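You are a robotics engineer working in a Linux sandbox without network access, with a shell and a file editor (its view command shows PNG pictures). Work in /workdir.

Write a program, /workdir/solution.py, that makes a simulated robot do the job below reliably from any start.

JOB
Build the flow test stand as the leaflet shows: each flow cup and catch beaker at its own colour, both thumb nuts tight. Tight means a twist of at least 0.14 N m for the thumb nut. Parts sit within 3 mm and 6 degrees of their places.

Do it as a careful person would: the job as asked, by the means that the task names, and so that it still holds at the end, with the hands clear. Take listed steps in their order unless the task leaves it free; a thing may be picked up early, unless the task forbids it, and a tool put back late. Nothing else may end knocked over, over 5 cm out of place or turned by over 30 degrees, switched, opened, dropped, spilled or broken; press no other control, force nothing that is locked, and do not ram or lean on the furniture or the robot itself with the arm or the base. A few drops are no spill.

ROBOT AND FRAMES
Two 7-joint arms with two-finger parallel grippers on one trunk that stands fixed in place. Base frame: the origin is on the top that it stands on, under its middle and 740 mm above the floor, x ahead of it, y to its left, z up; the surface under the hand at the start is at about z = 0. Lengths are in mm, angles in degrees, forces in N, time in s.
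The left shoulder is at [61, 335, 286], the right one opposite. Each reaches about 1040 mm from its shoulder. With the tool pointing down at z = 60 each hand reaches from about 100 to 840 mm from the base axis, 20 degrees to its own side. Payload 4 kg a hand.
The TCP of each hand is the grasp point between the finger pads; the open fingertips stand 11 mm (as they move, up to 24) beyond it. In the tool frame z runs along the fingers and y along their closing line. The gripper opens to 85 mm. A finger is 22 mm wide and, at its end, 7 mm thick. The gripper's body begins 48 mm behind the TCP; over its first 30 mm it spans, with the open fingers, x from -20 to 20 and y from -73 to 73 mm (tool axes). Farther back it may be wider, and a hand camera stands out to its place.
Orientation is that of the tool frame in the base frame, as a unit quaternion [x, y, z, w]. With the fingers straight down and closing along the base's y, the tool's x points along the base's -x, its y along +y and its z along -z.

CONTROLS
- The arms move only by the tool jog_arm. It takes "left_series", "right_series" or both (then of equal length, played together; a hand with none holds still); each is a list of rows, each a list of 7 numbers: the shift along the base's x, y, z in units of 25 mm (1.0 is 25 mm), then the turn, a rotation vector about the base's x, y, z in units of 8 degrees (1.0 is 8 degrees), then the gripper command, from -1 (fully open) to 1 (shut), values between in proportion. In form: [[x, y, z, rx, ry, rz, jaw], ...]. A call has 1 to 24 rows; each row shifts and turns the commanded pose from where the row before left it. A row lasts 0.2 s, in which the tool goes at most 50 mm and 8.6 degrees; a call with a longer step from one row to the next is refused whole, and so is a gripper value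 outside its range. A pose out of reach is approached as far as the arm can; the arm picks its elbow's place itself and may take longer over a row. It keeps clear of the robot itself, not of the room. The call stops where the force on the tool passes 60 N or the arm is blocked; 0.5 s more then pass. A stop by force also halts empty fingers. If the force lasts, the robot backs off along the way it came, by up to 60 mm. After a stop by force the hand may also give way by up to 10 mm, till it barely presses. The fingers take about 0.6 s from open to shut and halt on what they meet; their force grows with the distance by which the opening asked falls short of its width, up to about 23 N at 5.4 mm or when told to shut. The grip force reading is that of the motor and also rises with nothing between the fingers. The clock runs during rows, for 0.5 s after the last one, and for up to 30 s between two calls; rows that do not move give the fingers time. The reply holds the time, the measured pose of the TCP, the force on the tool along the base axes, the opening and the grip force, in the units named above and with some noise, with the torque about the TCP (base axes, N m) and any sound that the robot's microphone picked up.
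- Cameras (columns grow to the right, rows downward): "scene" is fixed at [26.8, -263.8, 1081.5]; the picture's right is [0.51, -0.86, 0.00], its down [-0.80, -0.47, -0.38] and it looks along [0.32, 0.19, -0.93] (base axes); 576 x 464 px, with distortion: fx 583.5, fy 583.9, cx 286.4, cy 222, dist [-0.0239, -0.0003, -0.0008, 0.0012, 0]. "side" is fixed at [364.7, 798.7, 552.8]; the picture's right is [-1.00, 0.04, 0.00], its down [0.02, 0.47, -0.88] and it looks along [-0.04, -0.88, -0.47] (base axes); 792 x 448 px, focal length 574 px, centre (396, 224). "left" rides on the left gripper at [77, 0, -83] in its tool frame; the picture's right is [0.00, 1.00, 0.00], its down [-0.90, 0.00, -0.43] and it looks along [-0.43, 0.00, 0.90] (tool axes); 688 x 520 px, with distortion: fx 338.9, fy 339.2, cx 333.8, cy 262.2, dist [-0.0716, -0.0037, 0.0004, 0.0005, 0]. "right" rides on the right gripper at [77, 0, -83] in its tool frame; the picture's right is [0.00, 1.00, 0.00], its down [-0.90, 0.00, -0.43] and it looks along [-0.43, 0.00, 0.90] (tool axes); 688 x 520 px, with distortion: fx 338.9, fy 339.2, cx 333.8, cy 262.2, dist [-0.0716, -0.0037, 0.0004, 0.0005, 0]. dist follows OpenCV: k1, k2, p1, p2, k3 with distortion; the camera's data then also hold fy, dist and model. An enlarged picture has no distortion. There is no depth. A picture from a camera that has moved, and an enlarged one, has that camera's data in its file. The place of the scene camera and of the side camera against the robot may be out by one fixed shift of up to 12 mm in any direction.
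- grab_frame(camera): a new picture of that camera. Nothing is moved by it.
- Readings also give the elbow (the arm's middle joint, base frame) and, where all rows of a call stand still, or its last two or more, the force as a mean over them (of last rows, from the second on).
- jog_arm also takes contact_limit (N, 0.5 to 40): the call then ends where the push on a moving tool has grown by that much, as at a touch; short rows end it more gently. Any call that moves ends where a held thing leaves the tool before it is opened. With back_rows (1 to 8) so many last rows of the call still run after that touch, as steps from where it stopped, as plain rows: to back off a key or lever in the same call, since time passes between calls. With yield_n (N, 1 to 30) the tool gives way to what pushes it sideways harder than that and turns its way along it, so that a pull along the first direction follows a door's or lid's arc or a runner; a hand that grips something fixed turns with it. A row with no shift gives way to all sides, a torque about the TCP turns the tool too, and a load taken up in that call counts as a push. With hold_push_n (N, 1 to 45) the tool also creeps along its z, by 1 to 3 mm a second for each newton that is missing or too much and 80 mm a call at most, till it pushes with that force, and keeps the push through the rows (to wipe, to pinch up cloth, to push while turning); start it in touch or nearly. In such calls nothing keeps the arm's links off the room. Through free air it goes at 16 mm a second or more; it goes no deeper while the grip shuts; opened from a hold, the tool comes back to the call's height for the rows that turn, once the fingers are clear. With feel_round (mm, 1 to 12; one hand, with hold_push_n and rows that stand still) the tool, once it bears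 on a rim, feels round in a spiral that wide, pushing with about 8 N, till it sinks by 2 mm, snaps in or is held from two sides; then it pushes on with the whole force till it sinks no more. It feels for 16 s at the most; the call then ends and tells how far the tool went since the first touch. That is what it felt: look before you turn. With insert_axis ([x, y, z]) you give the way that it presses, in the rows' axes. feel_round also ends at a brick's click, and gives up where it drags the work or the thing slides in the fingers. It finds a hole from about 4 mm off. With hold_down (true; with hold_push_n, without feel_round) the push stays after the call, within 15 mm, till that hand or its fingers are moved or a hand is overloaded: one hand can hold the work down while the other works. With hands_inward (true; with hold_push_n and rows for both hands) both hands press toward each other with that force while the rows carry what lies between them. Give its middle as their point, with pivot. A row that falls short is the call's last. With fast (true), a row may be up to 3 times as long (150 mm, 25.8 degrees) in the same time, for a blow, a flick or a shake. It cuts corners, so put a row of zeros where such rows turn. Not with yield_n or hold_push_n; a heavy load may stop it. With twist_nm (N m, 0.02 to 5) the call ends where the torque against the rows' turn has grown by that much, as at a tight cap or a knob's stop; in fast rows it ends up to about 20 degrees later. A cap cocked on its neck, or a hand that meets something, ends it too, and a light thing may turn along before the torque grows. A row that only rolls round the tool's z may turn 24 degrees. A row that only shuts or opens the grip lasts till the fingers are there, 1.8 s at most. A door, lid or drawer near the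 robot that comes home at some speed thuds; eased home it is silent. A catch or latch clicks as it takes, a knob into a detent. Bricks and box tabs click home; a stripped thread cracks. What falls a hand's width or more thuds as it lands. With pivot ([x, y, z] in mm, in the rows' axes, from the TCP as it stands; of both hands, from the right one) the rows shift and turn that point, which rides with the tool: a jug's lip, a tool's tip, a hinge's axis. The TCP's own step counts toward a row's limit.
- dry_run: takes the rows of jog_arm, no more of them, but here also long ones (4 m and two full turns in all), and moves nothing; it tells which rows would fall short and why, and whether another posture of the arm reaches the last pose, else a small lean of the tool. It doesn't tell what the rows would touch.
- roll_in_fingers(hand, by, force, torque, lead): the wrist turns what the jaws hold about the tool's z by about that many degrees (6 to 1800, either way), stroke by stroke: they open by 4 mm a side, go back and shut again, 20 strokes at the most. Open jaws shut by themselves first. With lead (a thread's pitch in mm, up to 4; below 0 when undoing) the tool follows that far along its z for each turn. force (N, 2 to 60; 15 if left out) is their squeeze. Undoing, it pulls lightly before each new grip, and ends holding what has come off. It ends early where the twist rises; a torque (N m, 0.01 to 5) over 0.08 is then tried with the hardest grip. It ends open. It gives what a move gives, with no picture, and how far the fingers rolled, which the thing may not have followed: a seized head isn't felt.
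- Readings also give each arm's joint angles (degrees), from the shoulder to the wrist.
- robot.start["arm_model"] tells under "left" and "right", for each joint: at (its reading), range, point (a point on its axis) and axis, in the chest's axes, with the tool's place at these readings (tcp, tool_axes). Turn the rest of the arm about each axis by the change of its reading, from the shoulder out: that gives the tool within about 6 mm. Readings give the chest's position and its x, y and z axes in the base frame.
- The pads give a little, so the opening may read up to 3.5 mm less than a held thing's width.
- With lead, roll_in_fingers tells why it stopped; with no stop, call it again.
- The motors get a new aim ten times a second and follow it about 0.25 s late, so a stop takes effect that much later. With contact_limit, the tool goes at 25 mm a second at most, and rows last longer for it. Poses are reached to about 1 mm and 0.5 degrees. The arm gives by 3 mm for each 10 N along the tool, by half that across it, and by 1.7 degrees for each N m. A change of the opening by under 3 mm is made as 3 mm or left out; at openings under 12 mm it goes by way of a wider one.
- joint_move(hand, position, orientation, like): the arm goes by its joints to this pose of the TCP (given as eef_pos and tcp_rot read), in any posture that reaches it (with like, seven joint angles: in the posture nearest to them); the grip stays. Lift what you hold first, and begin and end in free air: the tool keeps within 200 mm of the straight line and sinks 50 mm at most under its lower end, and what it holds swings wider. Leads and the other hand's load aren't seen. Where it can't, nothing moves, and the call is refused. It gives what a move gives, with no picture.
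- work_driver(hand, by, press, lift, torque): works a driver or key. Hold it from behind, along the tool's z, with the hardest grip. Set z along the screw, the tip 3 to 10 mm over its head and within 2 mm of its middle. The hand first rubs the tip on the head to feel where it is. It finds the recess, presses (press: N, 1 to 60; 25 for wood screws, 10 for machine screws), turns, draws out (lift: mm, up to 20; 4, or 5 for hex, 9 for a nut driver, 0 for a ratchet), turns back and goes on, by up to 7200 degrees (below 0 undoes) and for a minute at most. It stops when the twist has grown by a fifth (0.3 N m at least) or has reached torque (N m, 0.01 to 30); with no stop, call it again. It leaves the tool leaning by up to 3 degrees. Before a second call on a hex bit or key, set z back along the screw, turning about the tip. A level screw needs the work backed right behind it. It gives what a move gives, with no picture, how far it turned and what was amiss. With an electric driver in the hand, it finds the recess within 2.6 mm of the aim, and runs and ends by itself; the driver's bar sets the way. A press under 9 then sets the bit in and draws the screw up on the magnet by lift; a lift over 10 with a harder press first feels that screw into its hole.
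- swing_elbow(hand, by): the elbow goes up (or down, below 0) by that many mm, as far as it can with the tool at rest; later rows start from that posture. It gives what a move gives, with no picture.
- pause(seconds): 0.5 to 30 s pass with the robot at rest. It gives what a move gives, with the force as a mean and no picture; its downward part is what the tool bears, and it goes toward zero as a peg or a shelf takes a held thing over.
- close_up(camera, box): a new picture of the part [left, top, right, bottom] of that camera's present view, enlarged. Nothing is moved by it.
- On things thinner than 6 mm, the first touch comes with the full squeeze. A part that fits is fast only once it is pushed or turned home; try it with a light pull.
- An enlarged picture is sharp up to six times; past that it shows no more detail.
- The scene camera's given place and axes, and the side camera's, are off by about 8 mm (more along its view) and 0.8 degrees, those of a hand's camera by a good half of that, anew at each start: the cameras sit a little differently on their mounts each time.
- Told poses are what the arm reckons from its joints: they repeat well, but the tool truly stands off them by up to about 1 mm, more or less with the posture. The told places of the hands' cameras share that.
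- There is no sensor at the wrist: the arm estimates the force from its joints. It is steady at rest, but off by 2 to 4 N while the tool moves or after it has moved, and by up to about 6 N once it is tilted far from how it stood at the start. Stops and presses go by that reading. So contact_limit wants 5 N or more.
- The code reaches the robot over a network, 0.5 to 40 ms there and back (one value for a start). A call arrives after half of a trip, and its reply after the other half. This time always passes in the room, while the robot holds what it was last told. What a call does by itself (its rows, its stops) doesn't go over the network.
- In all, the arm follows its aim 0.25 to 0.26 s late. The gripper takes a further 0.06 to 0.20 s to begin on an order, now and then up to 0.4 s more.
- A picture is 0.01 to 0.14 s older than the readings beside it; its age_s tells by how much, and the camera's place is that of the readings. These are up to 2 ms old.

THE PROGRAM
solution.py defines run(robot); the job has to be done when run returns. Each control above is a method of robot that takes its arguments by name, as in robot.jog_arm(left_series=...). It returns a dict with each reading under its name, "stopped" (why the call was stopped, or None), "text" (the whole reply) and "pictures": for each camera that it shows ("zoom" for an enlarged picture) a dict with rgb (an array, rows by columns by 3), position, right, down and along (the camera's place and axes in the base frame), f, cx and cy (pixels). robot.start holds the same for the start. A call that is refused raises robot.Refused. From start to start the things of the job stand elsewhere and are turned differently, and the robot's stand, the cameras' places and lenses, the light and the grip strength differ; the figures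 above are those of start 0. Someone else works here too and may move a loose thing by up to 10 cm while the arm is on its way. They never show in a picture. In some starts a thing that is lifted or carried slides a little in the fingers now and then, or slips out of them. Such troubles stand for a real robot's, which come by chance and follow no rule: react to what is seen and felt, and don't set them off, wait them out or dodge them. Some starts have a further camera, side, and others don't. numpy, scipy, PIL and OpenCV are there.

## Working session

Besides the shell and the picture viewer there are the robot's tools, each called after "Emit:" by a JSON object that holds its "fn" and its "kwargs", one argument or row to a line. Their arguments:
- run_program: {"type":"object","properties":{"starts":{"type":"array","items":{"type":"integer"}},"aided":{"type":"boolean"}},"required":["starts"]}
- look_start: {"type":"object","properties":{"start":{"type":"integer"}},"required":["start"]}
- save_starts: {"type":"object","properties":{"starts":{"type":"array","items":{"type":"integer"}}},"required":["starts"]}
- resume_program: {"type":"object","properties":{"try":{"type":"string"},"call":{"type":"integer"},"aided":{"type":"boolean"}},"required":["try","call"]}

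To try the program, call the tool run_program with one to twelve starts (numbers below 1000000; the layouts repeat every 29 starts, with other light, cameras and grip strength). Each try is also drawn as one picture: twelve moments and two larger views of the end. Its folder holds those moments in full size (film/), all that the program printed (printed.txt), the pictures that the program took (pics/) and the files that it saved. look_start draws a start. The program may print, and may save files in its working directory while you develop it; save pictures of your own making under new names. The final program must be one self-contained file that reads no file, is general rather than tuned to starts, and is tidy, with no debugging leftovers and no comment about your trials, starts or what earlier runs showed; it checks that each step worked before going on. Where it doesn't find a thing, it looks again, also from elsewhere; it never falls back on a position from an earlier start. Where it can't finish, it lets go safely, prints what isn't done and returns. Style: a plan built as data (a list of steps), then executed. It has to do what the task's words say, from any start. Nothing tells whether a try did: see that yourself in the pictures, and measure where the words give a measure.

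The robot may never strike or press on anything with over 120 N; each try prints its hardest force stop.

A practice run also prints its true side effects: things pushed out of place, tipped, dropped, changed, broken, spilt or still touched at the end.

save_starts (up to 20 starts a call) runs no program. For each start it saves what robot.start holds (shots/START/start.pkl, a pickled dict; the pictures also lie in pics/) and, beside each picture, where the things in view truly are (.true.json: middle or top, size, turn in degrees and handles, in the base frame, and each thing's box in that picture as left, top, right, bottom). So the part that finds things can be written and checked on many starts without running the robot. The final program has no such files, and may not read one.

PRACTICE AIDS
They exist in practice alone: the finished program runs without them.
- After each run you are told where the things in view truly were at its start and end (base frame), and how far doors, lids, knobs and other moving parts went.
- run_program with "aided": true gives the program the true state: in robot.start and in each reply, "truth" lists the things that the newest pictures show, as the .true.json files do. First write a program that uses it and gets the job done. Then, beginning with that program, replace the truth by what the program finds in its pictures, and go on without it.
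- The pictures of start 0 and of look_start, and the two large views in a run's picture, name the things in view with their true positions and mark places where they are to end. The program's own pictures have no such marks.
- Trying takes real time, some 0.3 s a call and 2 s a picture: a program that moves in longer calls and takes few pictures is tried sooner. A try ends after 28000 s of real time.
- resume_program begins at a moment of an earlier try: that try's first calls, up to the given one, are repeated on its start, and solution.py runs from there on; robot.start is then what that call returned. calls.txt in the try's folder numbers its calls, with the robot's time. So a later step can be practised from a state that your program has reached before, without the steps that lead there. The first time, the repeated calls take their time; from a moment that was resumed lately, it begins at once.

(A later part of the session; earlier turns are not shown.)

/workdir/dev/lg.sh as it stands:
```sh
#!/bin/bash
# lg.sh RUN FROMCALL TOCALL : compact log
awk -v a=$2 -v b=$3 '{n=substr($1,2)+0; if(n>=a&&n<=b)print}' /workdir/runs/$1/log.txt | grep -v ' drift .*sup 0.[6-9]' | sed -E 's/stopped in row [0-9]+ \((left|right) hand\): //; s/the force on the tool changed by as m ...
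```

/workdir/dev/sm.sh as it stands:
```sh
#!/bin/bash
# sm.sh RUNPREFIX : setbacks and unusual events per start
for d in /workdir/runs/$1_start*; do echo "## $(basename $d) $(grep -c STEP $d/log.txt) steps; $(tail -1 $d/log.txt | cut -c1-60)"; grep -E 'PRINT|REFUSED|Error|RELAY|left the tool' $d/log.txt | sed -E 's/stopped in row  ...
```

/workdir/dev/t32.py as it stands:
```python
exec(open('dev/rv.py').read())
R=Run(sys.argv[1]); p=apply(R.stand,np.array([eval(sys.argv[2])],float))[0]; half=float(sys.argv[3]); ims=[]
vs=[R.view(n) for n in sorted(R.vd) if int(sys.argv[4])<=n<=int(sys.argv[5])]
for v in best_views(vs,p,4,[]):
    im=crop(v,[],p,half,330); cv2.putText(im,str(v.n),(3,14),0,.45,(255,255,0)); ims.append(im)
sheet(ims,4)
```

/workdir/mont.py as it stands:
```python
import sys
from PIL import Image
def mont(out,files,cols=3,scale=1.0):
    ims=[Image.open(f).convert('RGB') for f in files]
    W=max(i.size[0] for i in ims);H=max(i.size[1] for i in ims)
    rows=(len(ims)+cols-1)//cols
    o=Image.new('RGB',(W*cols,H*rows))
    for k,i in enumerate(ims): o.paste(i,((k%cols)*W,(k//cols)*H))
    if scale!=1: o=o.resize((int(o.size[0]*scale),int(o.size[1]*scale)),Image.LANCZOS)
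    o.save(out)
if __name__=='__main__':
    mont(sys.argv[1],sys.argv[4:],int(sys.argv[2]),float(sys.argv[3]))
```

Emit:
{"fn": "run_program", "kwargs": {
  "starts": [29,30,32,33,34,35,36]
}}

```text
start 29: the program ran to its end; ended at 1767 s after 793 calls; force stops 0; side effects: none; picture: runs/018_start29/film.png
truly, at the start (base frame, mm): stand leg middle [380.0, -376.0, 66.0], turned -100.0 degrees; stand leg middle [620.0, -396.0, 8.0], turned 87.0 degrees; cup bridge middle [493.0, -90.0, 23.0], turned -90.0 degrees; catch beaker middle [411.0, -325.0, 30.0], turned -90.0 degrees; flow cup middle [335.0, 145.0, 39.0], turned -90.0 degrees; cup plunger middle [270.0, 115.0, 49.0], turned 27.0 degrees; catch beaker middle [217.0, -256.0, 30.0], turned -114.0 degrees; flow cup middle [487.0, 145.0, 39.0], turned -90.0 degrees; cup plunger middle [196.0, 49.0, 37.0], turned -102.0 degrees; catch beaker middle [511.0, -316.0, 30.0], turned -78.0 degrees; flow cup middle [168.0, 110.0, 22.0], turned 123.0 degrees; cup plunger middle [540.0, 222.0, 22.0], turned 112.0 degrees; catch beaker middle [335.0, -325.0, 30.0], turned -90.0 degrees; flow cup middle [411.0, 145.0, 39.0], turned -90.0 degrees; cup plunger middle [396.0, 277.0, 24.0], turned 112.0 degrees; ruled plate middle [373.0, -480.0, 44.0], turned 0.0 degrees
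truly, at the end (base frame, mm): stand leg middle [348.0, 52.0, 80.0], turned -90.0 degrees; stand leg middle [348.0, -231.0, 80.0], turned -90.0 degrees; cup bridge middle [348.0, -90.0, 119.0], turned -90.0 degrees; catch beaker middle [348.0, -3.0, 44.0], turned -100.0 degrees; flow cup middle [348.0, -2.0, 121.0], turned -103.0 degrees; cup plunger middle [349.0, -121.0, 146.0], turned -124.0 degrees; catch beaker middle [348.0, -61.0, 44.0], turned -99.0 degrees; flow cup middle [348.0, -61.0, 121.0], turned -87.0 degrees; cup plunger middle [348.0, -2.0, 146.0], turned -126.0 degrees; catch beaker middle [348.0, -119.0, 44.0], turned -68.0 degrees; flow cup middle [349.0, -120.0, 121.0], turned 141.0 degrees; cup plunger middle [348.0, -176.0, 146.0], turned -135.0 degrees; catch beaker middle [348.0, -176.0, 44.0], turned -1.0 degrees; flow cup middle [348.0, -176.0, 121.0], turned -104.0 degrees; cup plunger middle [348.0, -62.0, 146.0], turned -61.0 degrees; ruled plate middle [393.0, -90.0, 58.0], turned 90.0 degrees
right thumb nut tight: the nut does not come down tight
plunger into the blue cup: joint_move was refused: it found no way there; nothing moved
level into the left front ring: the level cannot be made out in the fingers
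The stand is built.

start 30: the program ran to its end; ended at 3494 s after 1613 calls; force stops 0; side effects: none; picture: runs/018_start30/film.png
truly, at the start (base frame, mm): stand leg middle [407.0, -479.0, 66.0], turned 146.0 degrees; stand leg middle [435.0, -317.0, 66.0], turned -86.0 degrees; cup bridge middle [443.0, -40.0, 23.0], turned -90.0 degrees; catch beaker middle [361.0, -275.0, 30.0], turned -90.0 degrees; flow cup middle [237.0, 312.0, 30.0], turned 11.0 degrees; cup plunger middle [122.0, 267.0, 37.0], turned 15.0 degrees; catch beaker middle [189.0, -285.0, 30.0], turned -57.0 degrees; flow cup middle [393.0, 299.0, 37.0], turned 28.0 degrees; cup plunger middle [284.0, 391.0, 24.0], turned 95.0 degrees; catch beaker middle [437.0, -275.0, 30.0], turned -90.0 degrees; flow cup middle [133.0, 177.0, 22.0], turned -12.0 degrees; cup plunger middle [439.0, 389.0, 24.0], turned 109.0 degrees; catch beaker middle [285.0, -275.0, 30.0], turned -90.0 degrees; flow cup middle [361.0, 195.0, 39.0], turned -90.0 degrees; cup plunger middle [357.0, 408.0, 37.0], turned -60.0 degrees; ruled plate middle [323.0, -430.0, 44.0], turned 0.0 degrees
truly, at the end (base frame, mm): stand leg middle [297.0, -182.0, 81.0], turned -91.0 degrees; stand leg middle [297.0, 102.0, 81.0], turned -91.0 degrees; cup bridge middle [296.0, -40.0, 119.0], turned -90.0 degrees; catch beaker middle [298.0, 46.0, 44.0], turned -45.0 degrees; flow cup middle [296.0, 46.0, 121.0], turned -27.0 degrees; cup plunger middle [295.0, -12.0, 146.0], turned -11.0 degrees; catch beaker middle [299.0, -11.0, 44.0], turned 17.0 degrees; flow cup middle [296.0, -11.0, 121.0], turned -11.0 degrees; cup plunger middle [299.0, -127.0, 64.0], turned -52.0 degrees; catch beaker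 middle [299.0, -69.0, 44.0], turned -33.0 degrees; flow cup middle [296.0, -69.0, 121.0], turned 38.0 degrees; cup plunger middle [295.0, -69.0, 147.0], turned -60.0 degrees; catch beaker middle [298.0, -126.0, 44.0], turned -103.0 degrees; flow cup middle [436.0, -136.0, 33.0], turned -106.0 degrees; cup plunger middle [295.0, 46.0, 147.0], turned -120.0 degrees; ruled plate middle [343.0, -40.0, 58.0], turned 90.0 degrees
plunger into the blue cup: the part does not sit in its place
plunger into the blue cup: the left arm stopped on its way: None
plunger into the blue cup: the fingers did not close on the plunger
plunger into the blue cup: the part is not to be found
plunger into the blue cup: the part is not to be found
plunger into the blue cup: the part is not to be found
plunger into the blue cup: the part is not to be found
plunger into the blue cup: the part is not to be found
plunger into the blue cup: the part is not to be found
plunger into the blue cup: the part is not to be found
plunger into the blue cup: the part is not to be found
plunger into the blue cup: the part is not to be found
Not done: plunger into the blue cup; sand timer into the right front ring; level into the left front ring; las

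start 32: the program ran to its end; ended at 1867 s after 757 calls; force stops 0; side effects: none; picture: runs/018_start32/film.png
truly, at the start (base frame, mm): stand leg middle [505.0, -348.0, 66.0], turned -54.0 degrees; stand leg middle [548.0, -510.0, 8.0], turned 111.0 degrees; cup bridge middle [493.0, 10.0, 23.0], turned -90.0 degrees; catch beaker middle [386.0, -251.0, 30.0], turned -68.0 degrees; flow cup middle [335.0, 245.0, 39.0], turned -90.0 degrees; cup plunger middle [324.0, 352.0, 24.0], turned -38.0 degrees; catch beaker middle [188.0, -128.0, 26.0], turned 105.0 degrees; flow cup middle [487.0, 245.0, 39.0], turned -90.0 degrees; cup plunger middle [222.0, 204.0, 24.0], turned 46.0 degrees; catch beaker middle [454.0, -213.0, 30.0], turned 114.0 degrees; flow cup middle [173.0, 323.0, 28.0], turned 23.0 degrees; cup plunger middle [408.0, 371.0, 24.0], turned -76.0 degrees; catch beaker middle [319.0, -227.0, 30.0], turned 93.0 degrees; flow cup middle [411.0, 245.0, 39.0], turned -90.0 degrees; cup plunger middle [537.0, 338.0, 24.0], turned -124.0 degrees; ruled plate middle [373.0, -380.0, 44.0], turned 0.0 degrees
truly, at the end (base frame, mm): stand leg middle [348.0, 152.0, 80.0], turned 90.0 degrees; stand leg middle [349.0, -132.0, 80.0], turned 90.0 degrees; cup bridge middle [349.0, 10.0, 119.0], turned -90.0 degrees; catch beaker middle [349.0, 97.0, 44.0], turned -22.0 degrees; flow cup middle [347.0, 97.0, 121.0], turned -88.0 degrees; cup plunger middle [350.0, -18.0, 146.0], turned -120.0 degrees; catch beaker middle [348.0, 39.0, 44.0], turned -44.0 degrees; flow cup middle [349.0, 38.0, 121.0], turned -124.0 degrees; cup plunger middle [347.0, -77.0, 146.0], turned -132.0 degrees; catch beaker middle [349.0, -19.0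, 44.0], turned 157.0 degrees; flow cup middle [350.0, -19.0, 121.0], turned 54.0 degrees; cup plunger middle [346.0, 96.0, 146.0], turned -135.0 degrees; catch beaker middle [349.0, -77.0, 44.0], turned 46.0 degrees; flow cup middle [348.0, -77.0, 121.0], turned -90.0 degrees; cup plunger middle [349.0, 38.0, 146.0], turned 150.0 degrees; ruled plate middle [393.0, 10.0, 58.0], turned 90.0 degrees
plunger into the blue cup: the plunger cannot be made out in the fingers
The stand is built.

start 33: the program ran to its end; ended at 967 s after 408 calls; force stops 0; side effects: none; picture: runs/018_start33/film.png
truly, at the start (base frame, mm): stand leg middle [609.0, -298.0, 11.0], turned -90.0 degrees; stand leg middle [530.0, -446.0, 66.0], turned 2.0 degrees; cup bridge middle [493.0, -90.0, 23.0], turned -90.0 degrees; catch beaker middle [411.0, -325.0, 30.0], turned -90.0 degrees; flow cup middle [335.0, 145.0, 39.0], turned -90.0 degrees; cup plunger middle [133.0, 327.0, 15.0], turned 134.0 degrees; catch beaker middle [204.0, -257.0, 30.0], turned -16.0 degrees; flow cup middle [487.0, 145.0, 39.0], turned -90.0 degrees; cup plunger middle [217.0, 272.0, 24.0], turned 80.0 degrees; catch beaker middle [487.0, -325.0, 30.0], turned -90.0 degrees; flow cup middle [259.0, 145.0, 39.0], turned -90.0 degrees; cup plunger middle [358.0, 312.0, 24.0], turned -179.0 degrees; catch beaker middle [335.0, -325.0, 30.0], turned -90.0 degrees; flow cup middle [420.0, 190.0, 37.0], turned -174.0 degrees; cup plunger middle [395.0, 263.0, 24.0], turned -21.0 degrees; ruled plate middle [373.0, -480.0, 44.0], turned 0.0 degrees
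truly, at the end (base frame, mm): stand leg middle [609.0, -298.0, 11.0], turned -90.0 degrees; stand leg middle [348.0, 52.0, 80.0], turned 90.0 degrees; cup bridge middle [493.0, -90.0, 23.0], turned -90.0 degrees; catch beaker middle [349.0, -3.0, 44.0], turned -31.0 degrees; flow cup middle [335.0, 145.0, 39.0], turned -90.0 degrees; cup plunger middle [133.0, 327.0, 15.0], turned 134.0 degrees; catch beaker middle [348.0, -61.0, 44.0], turned 3.0 degrees; flow cup middle [487.0, 145.0, 39.0], turned -90.0 degrees; cup plunger middle [217.0, 271.0, 24.0], turned 80.0 degrees; catch beaker middle [348.0, -119.0, 44.0], turned -21.0 degrees; flow cup middle [259.0, 145.0, 39.0], turned -90.0 degrees; cup plunger middle [358.0, 312.0, 24.0], turned -179.0 degrees; catch beaker middle [348.0, -178.0, 44.0], turned -11.0 degrees; flow cup middle [421.0, 190.0, 37.0], turned -172.0 degrees; cup plunger middle [395.0, 263.0, 24.0], turned -21.0 degrees; ruled plate middle [393.0, -90.0, 58.0], turned 90.0 degrees
right leg into its socket: no grip on the part has room
right leg into its socket: no grip on the part has room
right leg into its socket: no grip on the part has room
right leg into its socket: no grip on the part has room
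right leg into its socket: no grip on the part has room
right leg into its socket: no grip on the part has room
right leg into its socket: no grip on the part has room
right leg into its socket: no grip on the part has room
right leg into its socket: no grip on the part has room
right leg into its socket: no grip on the part has room
right leg into its socket: no grip on the part has room
right leg into its socket: no grip on the part has room
Not done: right leg into its socket; bridge onto the studs; left thumb nut onto its stud; left thumb nut tight

start 34: the program ran to its end; ended at 2180 s after 841 calls; force stops 0; side effects: none; picture: runs/018_start34/film.png
truly, at the start (base frame, mm): stand leg middle [405.0, -391.0, 66.0], turned -143.0 degrees; stand leg middle [290.0, -552.0, 8.0], turned -179.0 degrees; cup bridge middle [493.0, -40.0, 23.0], turned -90.0 degrees; catch beaker middle [404.0, -305.0, 30.0], turned 85.0 degrees; flow cup middle [335.0, 195.0, 39.0], turned -90.0 degrees; cup plunger middle [151.0, 194.0, 37.0], turned 64.0 degrees; catch beaker middle [226.0, -253.0, 30.0], turned -131.0 degrees; flow cup middle [487.0, 195.0, 39.0], turned -90.0 degrees; cup plunger middle [289.0, 266.0, 24.0], turned 136.0 degrees; catch beaker middle [498.0, -322.0, 30.0], turned -55.0 degrees; flow cup middle [259.0, 195.0, 39.0], turned -90.0 degrees; cup plunger middle [488.0, 380.0, 24.0], turned -55.0 degrees; catch beaker middle [313.0, -255.0, 30.0], turned -95.0 degrees; flow cup middle [411.0, 195.0, 39.0], turned -90.0 degrees; cup plunger middle [526.0, 290.0, 24.0], turned 33.0 degrees; ruled plate middle [373.0, -430.0, 44.0], turned 0.0 degrees
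truly, at the end (base frame, mm): stand leg middle [348.0, 102.0, 80.0], turned -91.0 degrees; stand leg middle [348.0, -182.0, 80.0], turned -90.0 degrees; cup bridge middle [348.0, -40.0, 119.0], turned -90.0 degrees; catch beaker middle [348.0, 47.0, 44.0], turned 73.0 degrees; flow cup middle [347.0, 47.0, 121.0], turned -100.0 degrees; cup plunger middle [347.0, 47.0, 146.0], turned 22.0 degrees; catch beaker middle [349.0, -11.0, 44.0], turned -152.0 degrees; flow cup middle [348.0, -11.0, 121.0], turned -84.0 degrees; cup plunger middle [289.0, 266.0, 24.0], turned 136.0 degrees; catch beaker middle [348.0, -68.0, 44.0], turned -12.0 degrees; flow cup middle [349.0, -69.0, 121.0], turned -99.0 degrees; cup plunger middle [348.0, -11.0, 146.0], turned -135.0 degrees; catch beaker middle [349.0, -127.0, 44.0], turned -115.0 degrees; flow cup middle [349.0, -127.0, 121.0], turned -87.0 degrees; cup plunger middle [348.0, -68.0, 146.0], turned 148.0 degrees; ruled plate middle [393.0, -39.0, 58.0], turned 90.0 degrees
plunger into the blue cup: the sand timer is not where it was
plunger into the blue cup: the part could not be brought within reach
plunger into the blue cup: no grip on the part has room
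plunger into the blue cup: no grip on the part has room
plunger into the blue cup: no grip on the part has room
plunger into the blue cup: no grip on the part has room
plunger into the blue cup: no grip on the part has room
plunger into the blue cup: no grip on the part has room
plunger into the blue cup: no grip on the part has room
plunger into the blue cup: no grip on the part has room
plunger into the blue cup: no grip on the part has room
plunger into the blue cup: no grip on the part has room
Not done: plunger into the blue cup; sand timer into the right front ring; level into the left front ring; las

start 35: the program ran to its end; ended at 1895 s after 802 calls; force stops 0; side effects: none; picture: runs/018_start35/film.png
truly, at the start (base frame, mm): stand leg middle [618.0, -398.0, 8.0], turned -79.0 degrees; stand leg middle [401.0, -604.0, 8.0], turned 133.0 degrees; cup bridge middle [493.0, -90.0, 23.0], turned -90.0 degrees; catch beaker middle [436.0, -314.0, 30.0], turned -65.0 degrees; flow cup middle [335.0, 145.0, 39.0], turned -90.0 degrees; cup plunger middle [247.0, 142.0, 49.0], turned 13.0 degrees; catch beaker middle [276.0, -298.0, 30.0], turned 100.0 degrees; flow cup middle [487.0, 145.0, 39.0], turned -90.0 degrees; cup plunger middle [335.0, 257.0, 24.0], turned -130.0 degrees; catch beaker middle [507.0, -338.0, 30.0], turned -137.0 degrees; flow cup middle [170.0, 159.0, 28.0], turned 113.0 degrees; cup plunger middle [442.0, 253.0, 24.0], turned -122.0 degrees; catch beaker middle [335.0, -325.0, 30.0], turned -90.0 degrees; flow cup middle [411.0, 145.0, 39.0], turned -90.0 degrees; cup plunger middle [522.0, 340.0, 24.0], turned -41.0 degrees; ruled plate middle [373.0, -480.0, 44.0], turned 0.0 degrees
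truly, at the end (base frame, mm): stand leg middle [348.0, -232.0, 80.0], turned 90.0 degrees; stand leg middle [348.0, 52.0, 80.0], turned -90.0 degrees; cup bridge middle [348.0, -90.0, 119.0], turned -90.0 degrees; catch beaker middle [349.0, -3.0, 44.0], turned 51.0 degrees; flow cup middle [348.0, -4.0, 121.0], turned -104.0 degrees; cup plunger middle [348.0, -5.0, 146.0], turned -76.0 degrees; catch beaker middle [348.0, -61.0, 44.0], turned 102.0 degrees; flow cup middle [348.0, -60.0, 121.0], turned -114.0 degrees; cup plunger middle [349.0, -60.0, 146.0], turned -135.0 degrees; catch beaker middle [349.0, -119.0, 44.0], turned -89.0 degrees; flow cup middle [349.0, -119.0, 121.0], turned 58.0 degrees; cup plunger middle [349.0, -120.0, 146.0], turned -149.0 degrees; catch beaker middle [349.0, -177.0, 44.0], turned -84.0 degrees; flow cup middle [349.0, -177.0, 121.0], turned -121.0 degrees; cup plunger middle [349.0, -176.0, 146.0], turned -135.0 degrees; ruled plate middle [393.0, -90.0, 58.0], turned 90.0 degrees
purple beaker into its ring: the catch beaker is not where it was
left leg into its socket: joint_move was refused: it found no way there; nothing moved
level into the left front ring: the level cannot be made out in the fingers
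The stand is built.

start 36: the program ran to its end; ended at 1908 s after 894 calls; force stops 0; side effects: none; picture: runs/018_start36/film.png
truly, at the start (base frame, mm): stand leg middle [290.0, -469.0, 66.0], turned -176.0 degrees; stand leg middle [334.0, -465.0, 66.0], turned 43.0 degrees; cup bridge middle [443.0, -40.0, 23.0], turned -90.0 degrees; catch beaker middle [369.0, -293.0, 30.0], turned -91.0 degrees; flow cup middle [285.0, 195.0, 39.0], turned -90.0 degrees; cup plunger middle [194.0, 344.0, 24.0], turned 88.0 degrees; catch beaker middle [188.0, -348.0, 30.0], turned 12.0 degrees; flow cup middle [437.0, 195.0, 39.0], turned -90.0 degrees; cup plunger middle [244.0, 275.0, 24.0], turned -151.0 degrees; catch beaker middle [461.0, -301.0, 30.0], turned 32.0 degrees; flow cup middle [209.0, 195.0, 39.0], turned -90.0 degrees; cup plunger middle [433.0, 344.0, 24.0], turned 34.0 degrees; catch beaker middle [266.0, -287.0, 30.0], turned 21.0 degrees; flow cup middle [361.0, 195.0, 39.0], turned -90.0 degrees; cup plunger middle [350.0, 379.0, 23.0], turned 165.0 degrees; ruled plate middle [323.0, -430.0, 44.0], turned 0.0 degrees
truly, at the end (base frame, mm): stand leg middle [299.0, -182.0, 80.0], turned -91.0 degrees; stand leg middle [298.0, 102.0, 80.0], turned 89.0 degrees; cup bridge middle [299.0, -39.0, 119.0], turned -90.0 degrees; catch beaker middle [299.0, 47.0, 44.0], turned -24.0 degrees; flow cup middle [297.0, 48.0, 121.0], turned -91.0 degrees; cup plunger middle [299.0, -68.0, 146.0], turned -60.0 degrees; catch beaker middle [298.0, -10.0, 44.0], turned 32.0 degrees; flow cup middle [299.0, -10.0, 121.0], turned -107.0 degrees; cup plunger middle [299.0, -126.0, 146.0], turned -120.0 degrees; catch beaker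 middle [299.0, -68.0, 44.0], turned 79.0 degrees; flow cup middle [300.0, -68.0, 121.0], turned -132.0 degrees; cup plunger middle [298.0, -10.0, 146.0], turned -61.0 degrees; catch beaker middle [299.0, -127.0, 44.0], turned 1.0 degrees; flow cup middle [299.0, -126.0, 121.0], turned -115.0 degrees; cup plunger middle [298.0, 48.0, 146.0], turned -60.0 degrees; ruled plate middle [344.0, -39.0, 58.0], turned 90.0 degrees
ruled plate into its slots: the part does not go in
blue beaker into its ring: the fingers did not close on the catch beaker
The stand is built.
```

```bash
cd /workdir
stat -c '%y' runs/018_start*/log.txt | cut -c12-19 | tr '\n' ' '; bash dev/sm.sh 018 135 9
```

```text
19:04:02 19:20:44 19:09:01 18:45:04 19:09:29 19:04:58 19:08:33 ## 018_start29 26 steps; [792 1767s] CPU 150.55385208
[368 1001s] right thumb nut tight: the nut does not come down tight
[533 1315s] plan 11.9s right RELAY cost 8.8 at [-72. 175.3 26.2] tilt 68 to [-207.7 200. 32.1]
[594 1430s] plan 12.7s left RELAY cost 6.9 at [191. 312.3 23.9] tilt 113 to [139.8 40. 39.4]
[616 1477s] plan 8.3s left RELAY cost 6.4 at [140.7 37.9 24.9] tilt 101 to [ -80.2 -279.8 39.4]
[651 1543s] REFUSED joint_move it found no way there; nothing moved
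[651 1543s] plunger into the blue cup: joint_move was refused: it found no way there; nothing moved
[746 1697s] level into the left front ring: the level cannot be made out in the fingers
[792 1767s] The stand is built.
## 018_start30 31 steps; [1613 3494s] CPU 205.402661185
[585 1463s] plan 21.8s right RELAY cost 8.2 at [-15.4 431.6 24.5] tilt 98 to [-52.2 382.4 40. ]
[627 1563s] plunger into the blue cup: the part does not sit in its place
[681 1653s] plunger into the blue cup: the left arm stopped on its way: None
[690 1667s] plunger into the blue cup: the fingers did not close on the plunger
[814 1918s] plunger into the blue cup: the part is not to be found
[921 2118s] plunger into the blue cup: the part is not to be found
[1015 2314s] plunger into the blue cup: the part is not to be found
[1120 2511s] plunger into the blue cup: the part is not to be found
[1214 2708s] plunger into the blue cup: the part is not to be found
## 018_start32 24 steps; [757 1866s] CPU 176.733548399
[220 425s] plan 5.1s right RELAY cost 8.4 at [ 201.1 -520.9 8.1] tilt 90 to [ 279.3 -459.3 25.3]
[493 1323s] plan 15.8s left RELAY cost 7.1 at [190.3 327.2 24.4] tilt 97 to [140. 39.8 39.4]
[541 1440s] plan 10.8s left RELAY cost 11.1 at [-23.8 342.2 24.5] tilt 99 to [-16.2 514. 32.1]
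[612 1571s] plan 33.7s right RELAY cost 8.4 at [-126.8 193.9 24.8] tilt 99 to [-173.3 120. 27.5]
[638 1654s] plunger into the blue cup: the plunger cannot be made out in the fingers
[757 1866s] The stand is built.
## 018_start33 18 steps; [408 967s] CPU 234.188574819
[272 550s] right leg into its socket: no grip on the part has room
[286 599s] right leg into its socket: no grip on the part has room
[298 644s] right leg into its socket: no grip on the part has room
[310 680s] right leg into its socket: no grip on the part has room
[322 714s] right leg into its socket: no grip on the part has room
[334 747s] right leg into its socket: no grip on the part has room
[346 781s] right leg into its socket: no grip on the part has room
[358 814s] right leg into its socket: no grip on the part has room
[370 847s] right leg into its socket: no grip on the part has room
## 018_start34 31 steps; [841 2180s] CPU 277.819556994
[520 1276s] plan 9.8s left RELAY cost 7.8 at [178.8 330.5 24.8] tilt 101 to [108. 387.9 37.2]
[565 1378s] plan 6.7s left RELAY cost 2.0 at [ -2.9 410. 46.6] tilt 0 to [ 0. 480. 87.7]
[586 1417s] plunger into the blue cup: the sand timer is not where it was
[599 1448s] plan 6.1s right RELAY cost 1.8 at [-107. 413.4 17.2] tilt 0 to [-39.2 417.1 36.3]
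[621 1492s] plan 5.1s right RELAY cost 2.0 at [-39.6 418.6 17.4] tilt 0 to [-101.5 417.4 36.3]
[638 1533s] plan 5.1s right RELAY cost 1.5 at [-101.1 418.5 17.2] tilt 0 to [-39.2 417.1 36.3]
[656 1573s] plan 5.2s right RELAY cost 2.0 at [-39.8 418.6 17.4] tilt 0 to [-101.5 417.4 36.3]
[672 1612s] plan 5.2s right RELAY cost 1.4 at [-100.9 419.8 17.1] tilt 0 to [-40.8 417.1 36.3]
[691 1647s] plunger into the blue cup: the part could not be brought within reach
## 018_start35 26 steps; [801 1895s] CPU 203.673758123
[104 244s] purple beaker into its ring: the catch beaker is not where it was
[210 418s] plan 24.3s right RELAY cost 10.1 at [ 52.8 -515.1 8.3] tilt 90 to [ 140.7 -480.7 25.3]
[244 509s] REFUSED joint_move it found no way there; nothing moved
[244 509s] left leg into its socket: joint_move was refused: it found no way there; nothing moved
[623 1531s] plan 9.6s left RELAY cost 5.9 at [173.8 430.3 24.8] tilt 99 to [140. 499.8 26.4]
[716 1703s] level into the left front ring: the level cannot be made out in the fingers
[726 1716s] plan 42.7s right RELAY cost 14.4 at [-180.4 139.9 8. ] tilt 180 to [-180. 79. 27.8]
[801 1895s] The stand is built.
## 018_start36 25 steps; [894 1908s] CPU 149.58501931
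[72 159s] plan 1.8s right RELAY cost 1.2 at [ 36.2 -424.5 66.2] tilt 0 to [ 160. -500. 96.2]
[167 301s] ruled plate into its slots: the part does not go in
[372 616s] blue beaker into its ring: the fingers did not close on the catch beaker
[763 1668s] plan 18.0s right RELAY cost 12.6 at [-53.5 314.1 24.8] tilt 99 to [140. 79.5 36.9]
[894 1908s] The stand is built.
```

```bash
cd /workdir && bash dev/lg.sh 018_start30 585 690 125 | grep -v -E 'firm|drift|against' | head -48
```

```text
[585 1463s] sits_at plunger 1v sup 0.93 n 104 [0.3 0.2 -0.6 -0.8 3.1 0.]
[585 1463s] ==== STEP plunger into the blue cup rss 249 cpu 92
[585 1463s] plan 21.8s right RELAY cost 8.2 at [-15.4 431.6 24.5] tilt 98 slant 16/16 w 31 open 53.0 way 1 to [-52.2 382.4 40
[593 1500s] reached False 53.7
[593 1500s] plan 0.3s left direct cost 6.4 at [-11.6 433.1 20.1] tilt 98 slant 55/45 w 18 open 40.0 way 1 to [15.6 -82.5 181.
[606 1530s] reached True 17.7
[610 1540s] slid plunger 1v sup 0.60 n 192 [-1.1 -0.6 3.4 0.1 -1.9 -0.1]
[610 1540s] refit cup 1v sup 0.87 n 295 [-0.4 -0.2 0. -0. -0. -0.]
[610 1540s] gauge misfit 86.5 [-3.9 -0.3 84.4 2.3 -6.9 -0.]
[614 1544s] slid plunger 1v sup 0.70 n 204 [-0.3 -0.6 0.2 0.1 0.9 -0.1]
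[614 1544s] refit cup 1v sup 0.88 n 282 [-0.2 -0.1 0. 0. 0. 0.]
[614 1544s] gauge misfit 49.6 [-0.4 1. 49.5 -0.2 0.2 0.]
[619 1554s] lowered -0.7 off [-0.11 0.21]
[620 1554s] slid plunger 1v sup 0.94 n 67 [-0.3 0.5 0. 0. 1.1 -0.]
[620 1554s] refit cup 1v sup 0.75 n 305 [0.5 -0.3 0. -0. -0. -0.]
[620 1554s] gauge misfit 0.9 [-0.5 -0. -0.6 -0.1 0.2 0.]
[624 1559s] sits_at plunger 1v sup 0.95 n 101 [1. -0.7 -0.5 1.4 4.7 0.]
[626 1563s] side view True 0.1s [162.2 -27.7 246.] [27.2 44.1 -2.5 77.1 -41.5 89.2 2.6]
[627 1563s] sits_at plunger 1v sup 0.92 n 107 [0.6 -1. -0.4 0.8 4.8 0.]
[627 1563s] PRINT plunger into the blue cup: the part does not sit in its place
[627 1563s] ==== STEP plunger into the blue cup rss 369 cpu 117
[627 1563s] plan 0.2s left direct cost 0.3 at [2.1 -88.3 145.5] tilt 0 slant 0/0 w 18 open 40.0 way 2 to [-0.3 -87.3 187.6]
[637 1586s] SOUND ['heard: thud']
[637 1586s] reached True 17.7
[639 1587s] slid plunger 1v sup 0.33 n 101 [2.5 0.4 -2.4 0. 0.2 -0.]
[639 1587s] refit cup 1v sup 0.35 n 245 [-0.2 0. -0. -0. -0. 0.]
[639 1587s] gauge misfit 93.8 [-12.1 -3.2 91.4 -1.3 5.5 -0.]
[642 1590s] slid plunger 1v sup 0.44 n 109 [1.1 0. -1.6 -0. -1.6 0.]
[642 1590s] refit cup 1v sup 0.31 n 258 [-0.4 0.1 -0. -0. 0. 0.]
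[642 1590s] gauge misfit 63.4 [-1.8 -0.3 57.3 -5.4 20.4 -0.]
[644 1593s] slid plunger 1v sup 0.59 n 170 [0. 0.1 0.1 -0.1 0.6 0.]
[644 1593s] refit cup 1v sup 0.21 n 282 [-0.1 -0.2 0. 0. 0. -0.]
[644 1593s] gauge misfit 52.0 [1.4 0.3 45.5 -5.9 21.5 0.]
[648 1597s] slid plunger 1v sup 0.75 n 185 [-0.7 0.1 1.9 -0. 1. 0.]
[648 1597s] refit cup 1v sup 0.25 n 282 [-0.1 -0.1 -0. 0. 0. 0.]
[648 1597s] gauge misfit 50.0 [-0.6 0.3 49.9 -0.2 0.2 0.]
[651 1605s] lowered -2.4 off [0.98 0.17]
[652 1605s] slid plunger 1v sup 0.99 n 39 [-1.2 0.1 2.4 0. 1.8 -0.]
[652 1605s] refit cup 1v sup 0.40 n 302 [-0.7 -0.7 -0. 0. -0. -0.]
[652 1605s] gauge misfit 5.8 [3.1 0.9 -3.2 -0.6 2. 0.]
[657 1618s] side view True 0.1s [86.3 -237.3 267.9] [-14.2 46.1 -17.5 88.4 -28.1 93. -134.7]
[659 1618s] slid plunger 2v sup 0.57 n 395 [0.6 -0. -0.4 0. 0.4 -0.]
[659 1618s] refit cup 2v sup 0.23 n 581 [-0.1 0.4 -0. -0. -0. -0.]
[659 1618s] gauge misfit 55.5 [-1.9 -1.3 54. 1.3 -5.1 0.]
[663 1622s] slid plunger 2v sup 0.57 n 373 [-0.9 -0. -0.2 -0. 1.5 0.]
[663 1622s] refit cup 2v sup 0.23 n 569 [-0.6 -0.5 0. 0. -0. -0.]
[663 1622s] gauge misfit 52.4 [2.2 0.7 51.1 -1.3 4.4 -0.]
[667 1626s] slid plunger 2v sup 0.59 n 385 [0.7 -0. -1.4 -0. -0.5 0.]
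```

```bash
cd /workdir && python3 dev/t32.py 018_start33 "(261,-208,11)" 130 0 330; cp m0.png m1.png;  python3 dev/t32.py 018_start34 "(-59,306,24)" 75 690 760; python3 mont.py m2.png 1 1 m1.png m0.png; grep found runs/018_start33/log.txt | tail -2 | cut -c1-200;  grep -h 'sits_at plunger' runs/018*/log.txt | sed -E 's/.*sup//' | tr -s ' ' | tr '\n' ';' | cut -c1-1500
```

```text
[394 915s] found 4v 3s gr leg [261, -208, 12] t87 s1.09
[406 949s] found 4v 3s gr leg [261, -208, 11] t87 s1.10
 0.81 n 84 [ 0.9 0.6 -0.7 0.2 -0.4 -0. ]; 0.92 n 59 [-0.1 -0.1 -0.4 -0.4 0.2 0. ]; 0.90 n 158 [-0.3 0.2 -0.6 0.1 -0.4 0. ]; 0.91 n 202 [ 0.8 -0.6 -1. -0.6 -0.8 -0. ]; 0.83 n 103 [ 0.9 0.4 -1. -2.1 -0.4 -0. ]; 0.77 n 106 [-0.7 0.7 -0.1 2.3 0.3 0. ]; 0.76 n 107 [-0.6 0.5 -0.4 0.9 0.2 0. ]; 0.87 n 104 [-0.8 0.7 -0.5 1.3 1.5 -0. ]; 0.90 n 105 [-0.4 0.8 0.3 0.4 0.1 -0. ]; 0.93 n 112 [-0.2 -0.4 0.3 -0.3 1. -0. ]; 0.93 n 104 [ 0.3 0.2 -0.6 -0.8 3.1 0. ]; 0.95 n 101 [ 1. -0.7 -0.5 1.4 4.7 0. ]; 0.92 n 107 [ 0.6 -1. -0.4 0.8 4.8 0. ]; 0.22 n 214 [ 0.5 0.7 -0.6 -0.8 0.2 0. ]; 0.93 n 63 [ 0.1 -0.2 -1.3 0. -0.2 -0. ]; 0.88 n 104 [ 0.6 -0.3 -0.5 2.4 -1.8 -0. ]; 0.87 n 203 [ 0.3 0.9 -1.2 -0.1 -0.5 0. ]; 0.88 n 200 [-0.7 0.5 -1.1 0.2 0.1 0. ]; 0.87 n 97 [-0.4 -0.3 -0.8 -0.9 -0.6 -0. ]; 0.89 n 106 [-1. 0.3 -0.1 3.2 0.1 0. ]; 0.88 n 106 [ 0.5 -0.2 -0.7 -0.7 -0.4 -0. ]; 0.87 n 103 [ 0.2 -0.4 -0.6 -0.4 -0.5 -0. ]; 0.94 n 197 [ 0.1 -0.2 -0.7 -0.1 -0.3 -0. ]; 0.93 n 101 [-0.2 0.2 -0.1 0.3 0. 0. ]; 0.95 n 85 [-0.6 0.4 -0.6 0. -0.3 -0. ]; 0.90 n 96 [-0.5 0.7 -0.2 0.8 -0.2 -0. ]; 0.80 n 84 [-0.1 -0. -0.2 -0.4 -0. 0. ]; 0.77 n 207 [-0. 0.2 -0.7 -0.4 -0.3 -0. ]; 0.93 n 102 [-1.1 1.2 -0.8 0.5 -0.5 -0. ]; 0.78 n 106 [-0.5 0.9 0.1 3.6 1.3 0. ]; 0.74 n 104 [ 0.3 -0.2 -1. -1.1 -0.7 -0. ]; 0.77 n 107 [-0.6 1.4 -0.3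 2.2 0.9 0. ]; 0.93 n 103 [-1.5 0.9 -0.6 0.5 0.3 0. ]; 0.92 n 101 [ 0.6 -0.4 -1.3 -3. 5.5 -0. ]; 0.93 n 101 [ 1.2 0.3 -1.3 -1. 1.3 0. ]; 0.89 n 88 [-0. 0.7 -0.7 0.4 -0.6 -0. ]; 0.80 n 195 [-0.7 -0
```

View /workdir/m2.png

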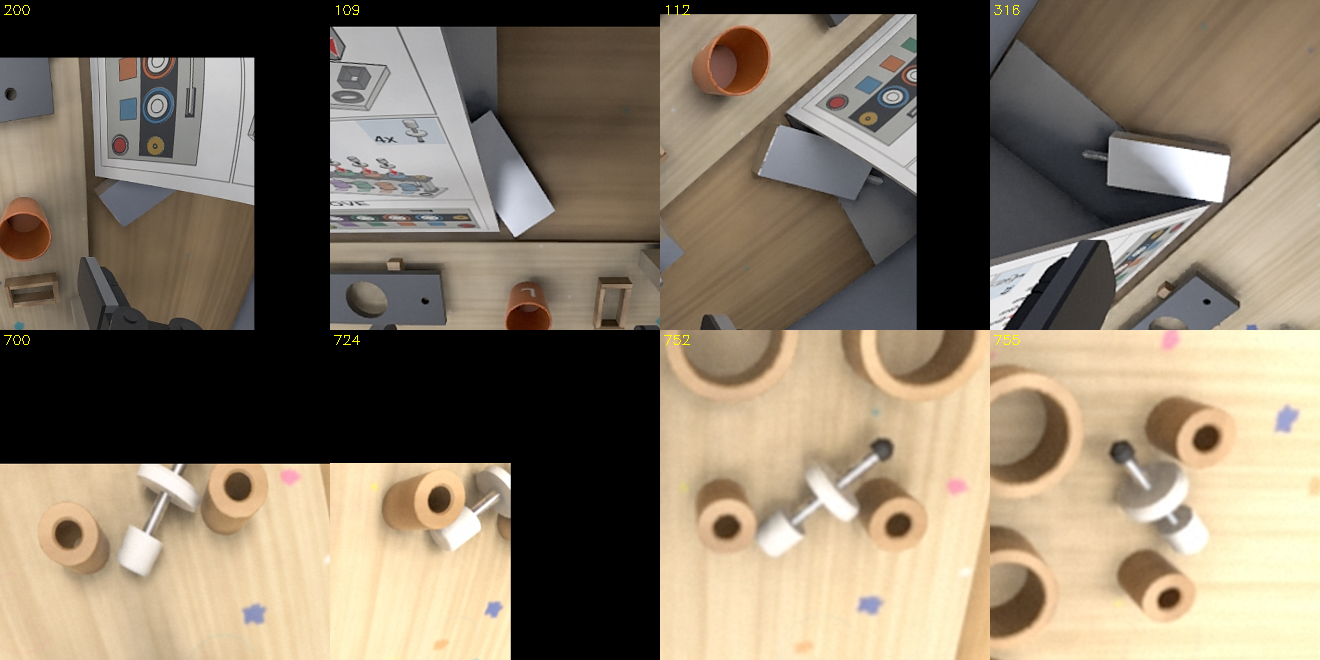

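```bash
cd /workdir && wc -l src/*.py
```

```text
   273 src/a_geometry.py
   142 src/b_kit.py
   115 src/c_arm.py
   105 src/d_view.py
   126 src/e_fit.py
   268 src/f_find.py
   310 src/g_motion.py
   201 src/h_plan.py
   514 src/i_build.py
  2054 total
```

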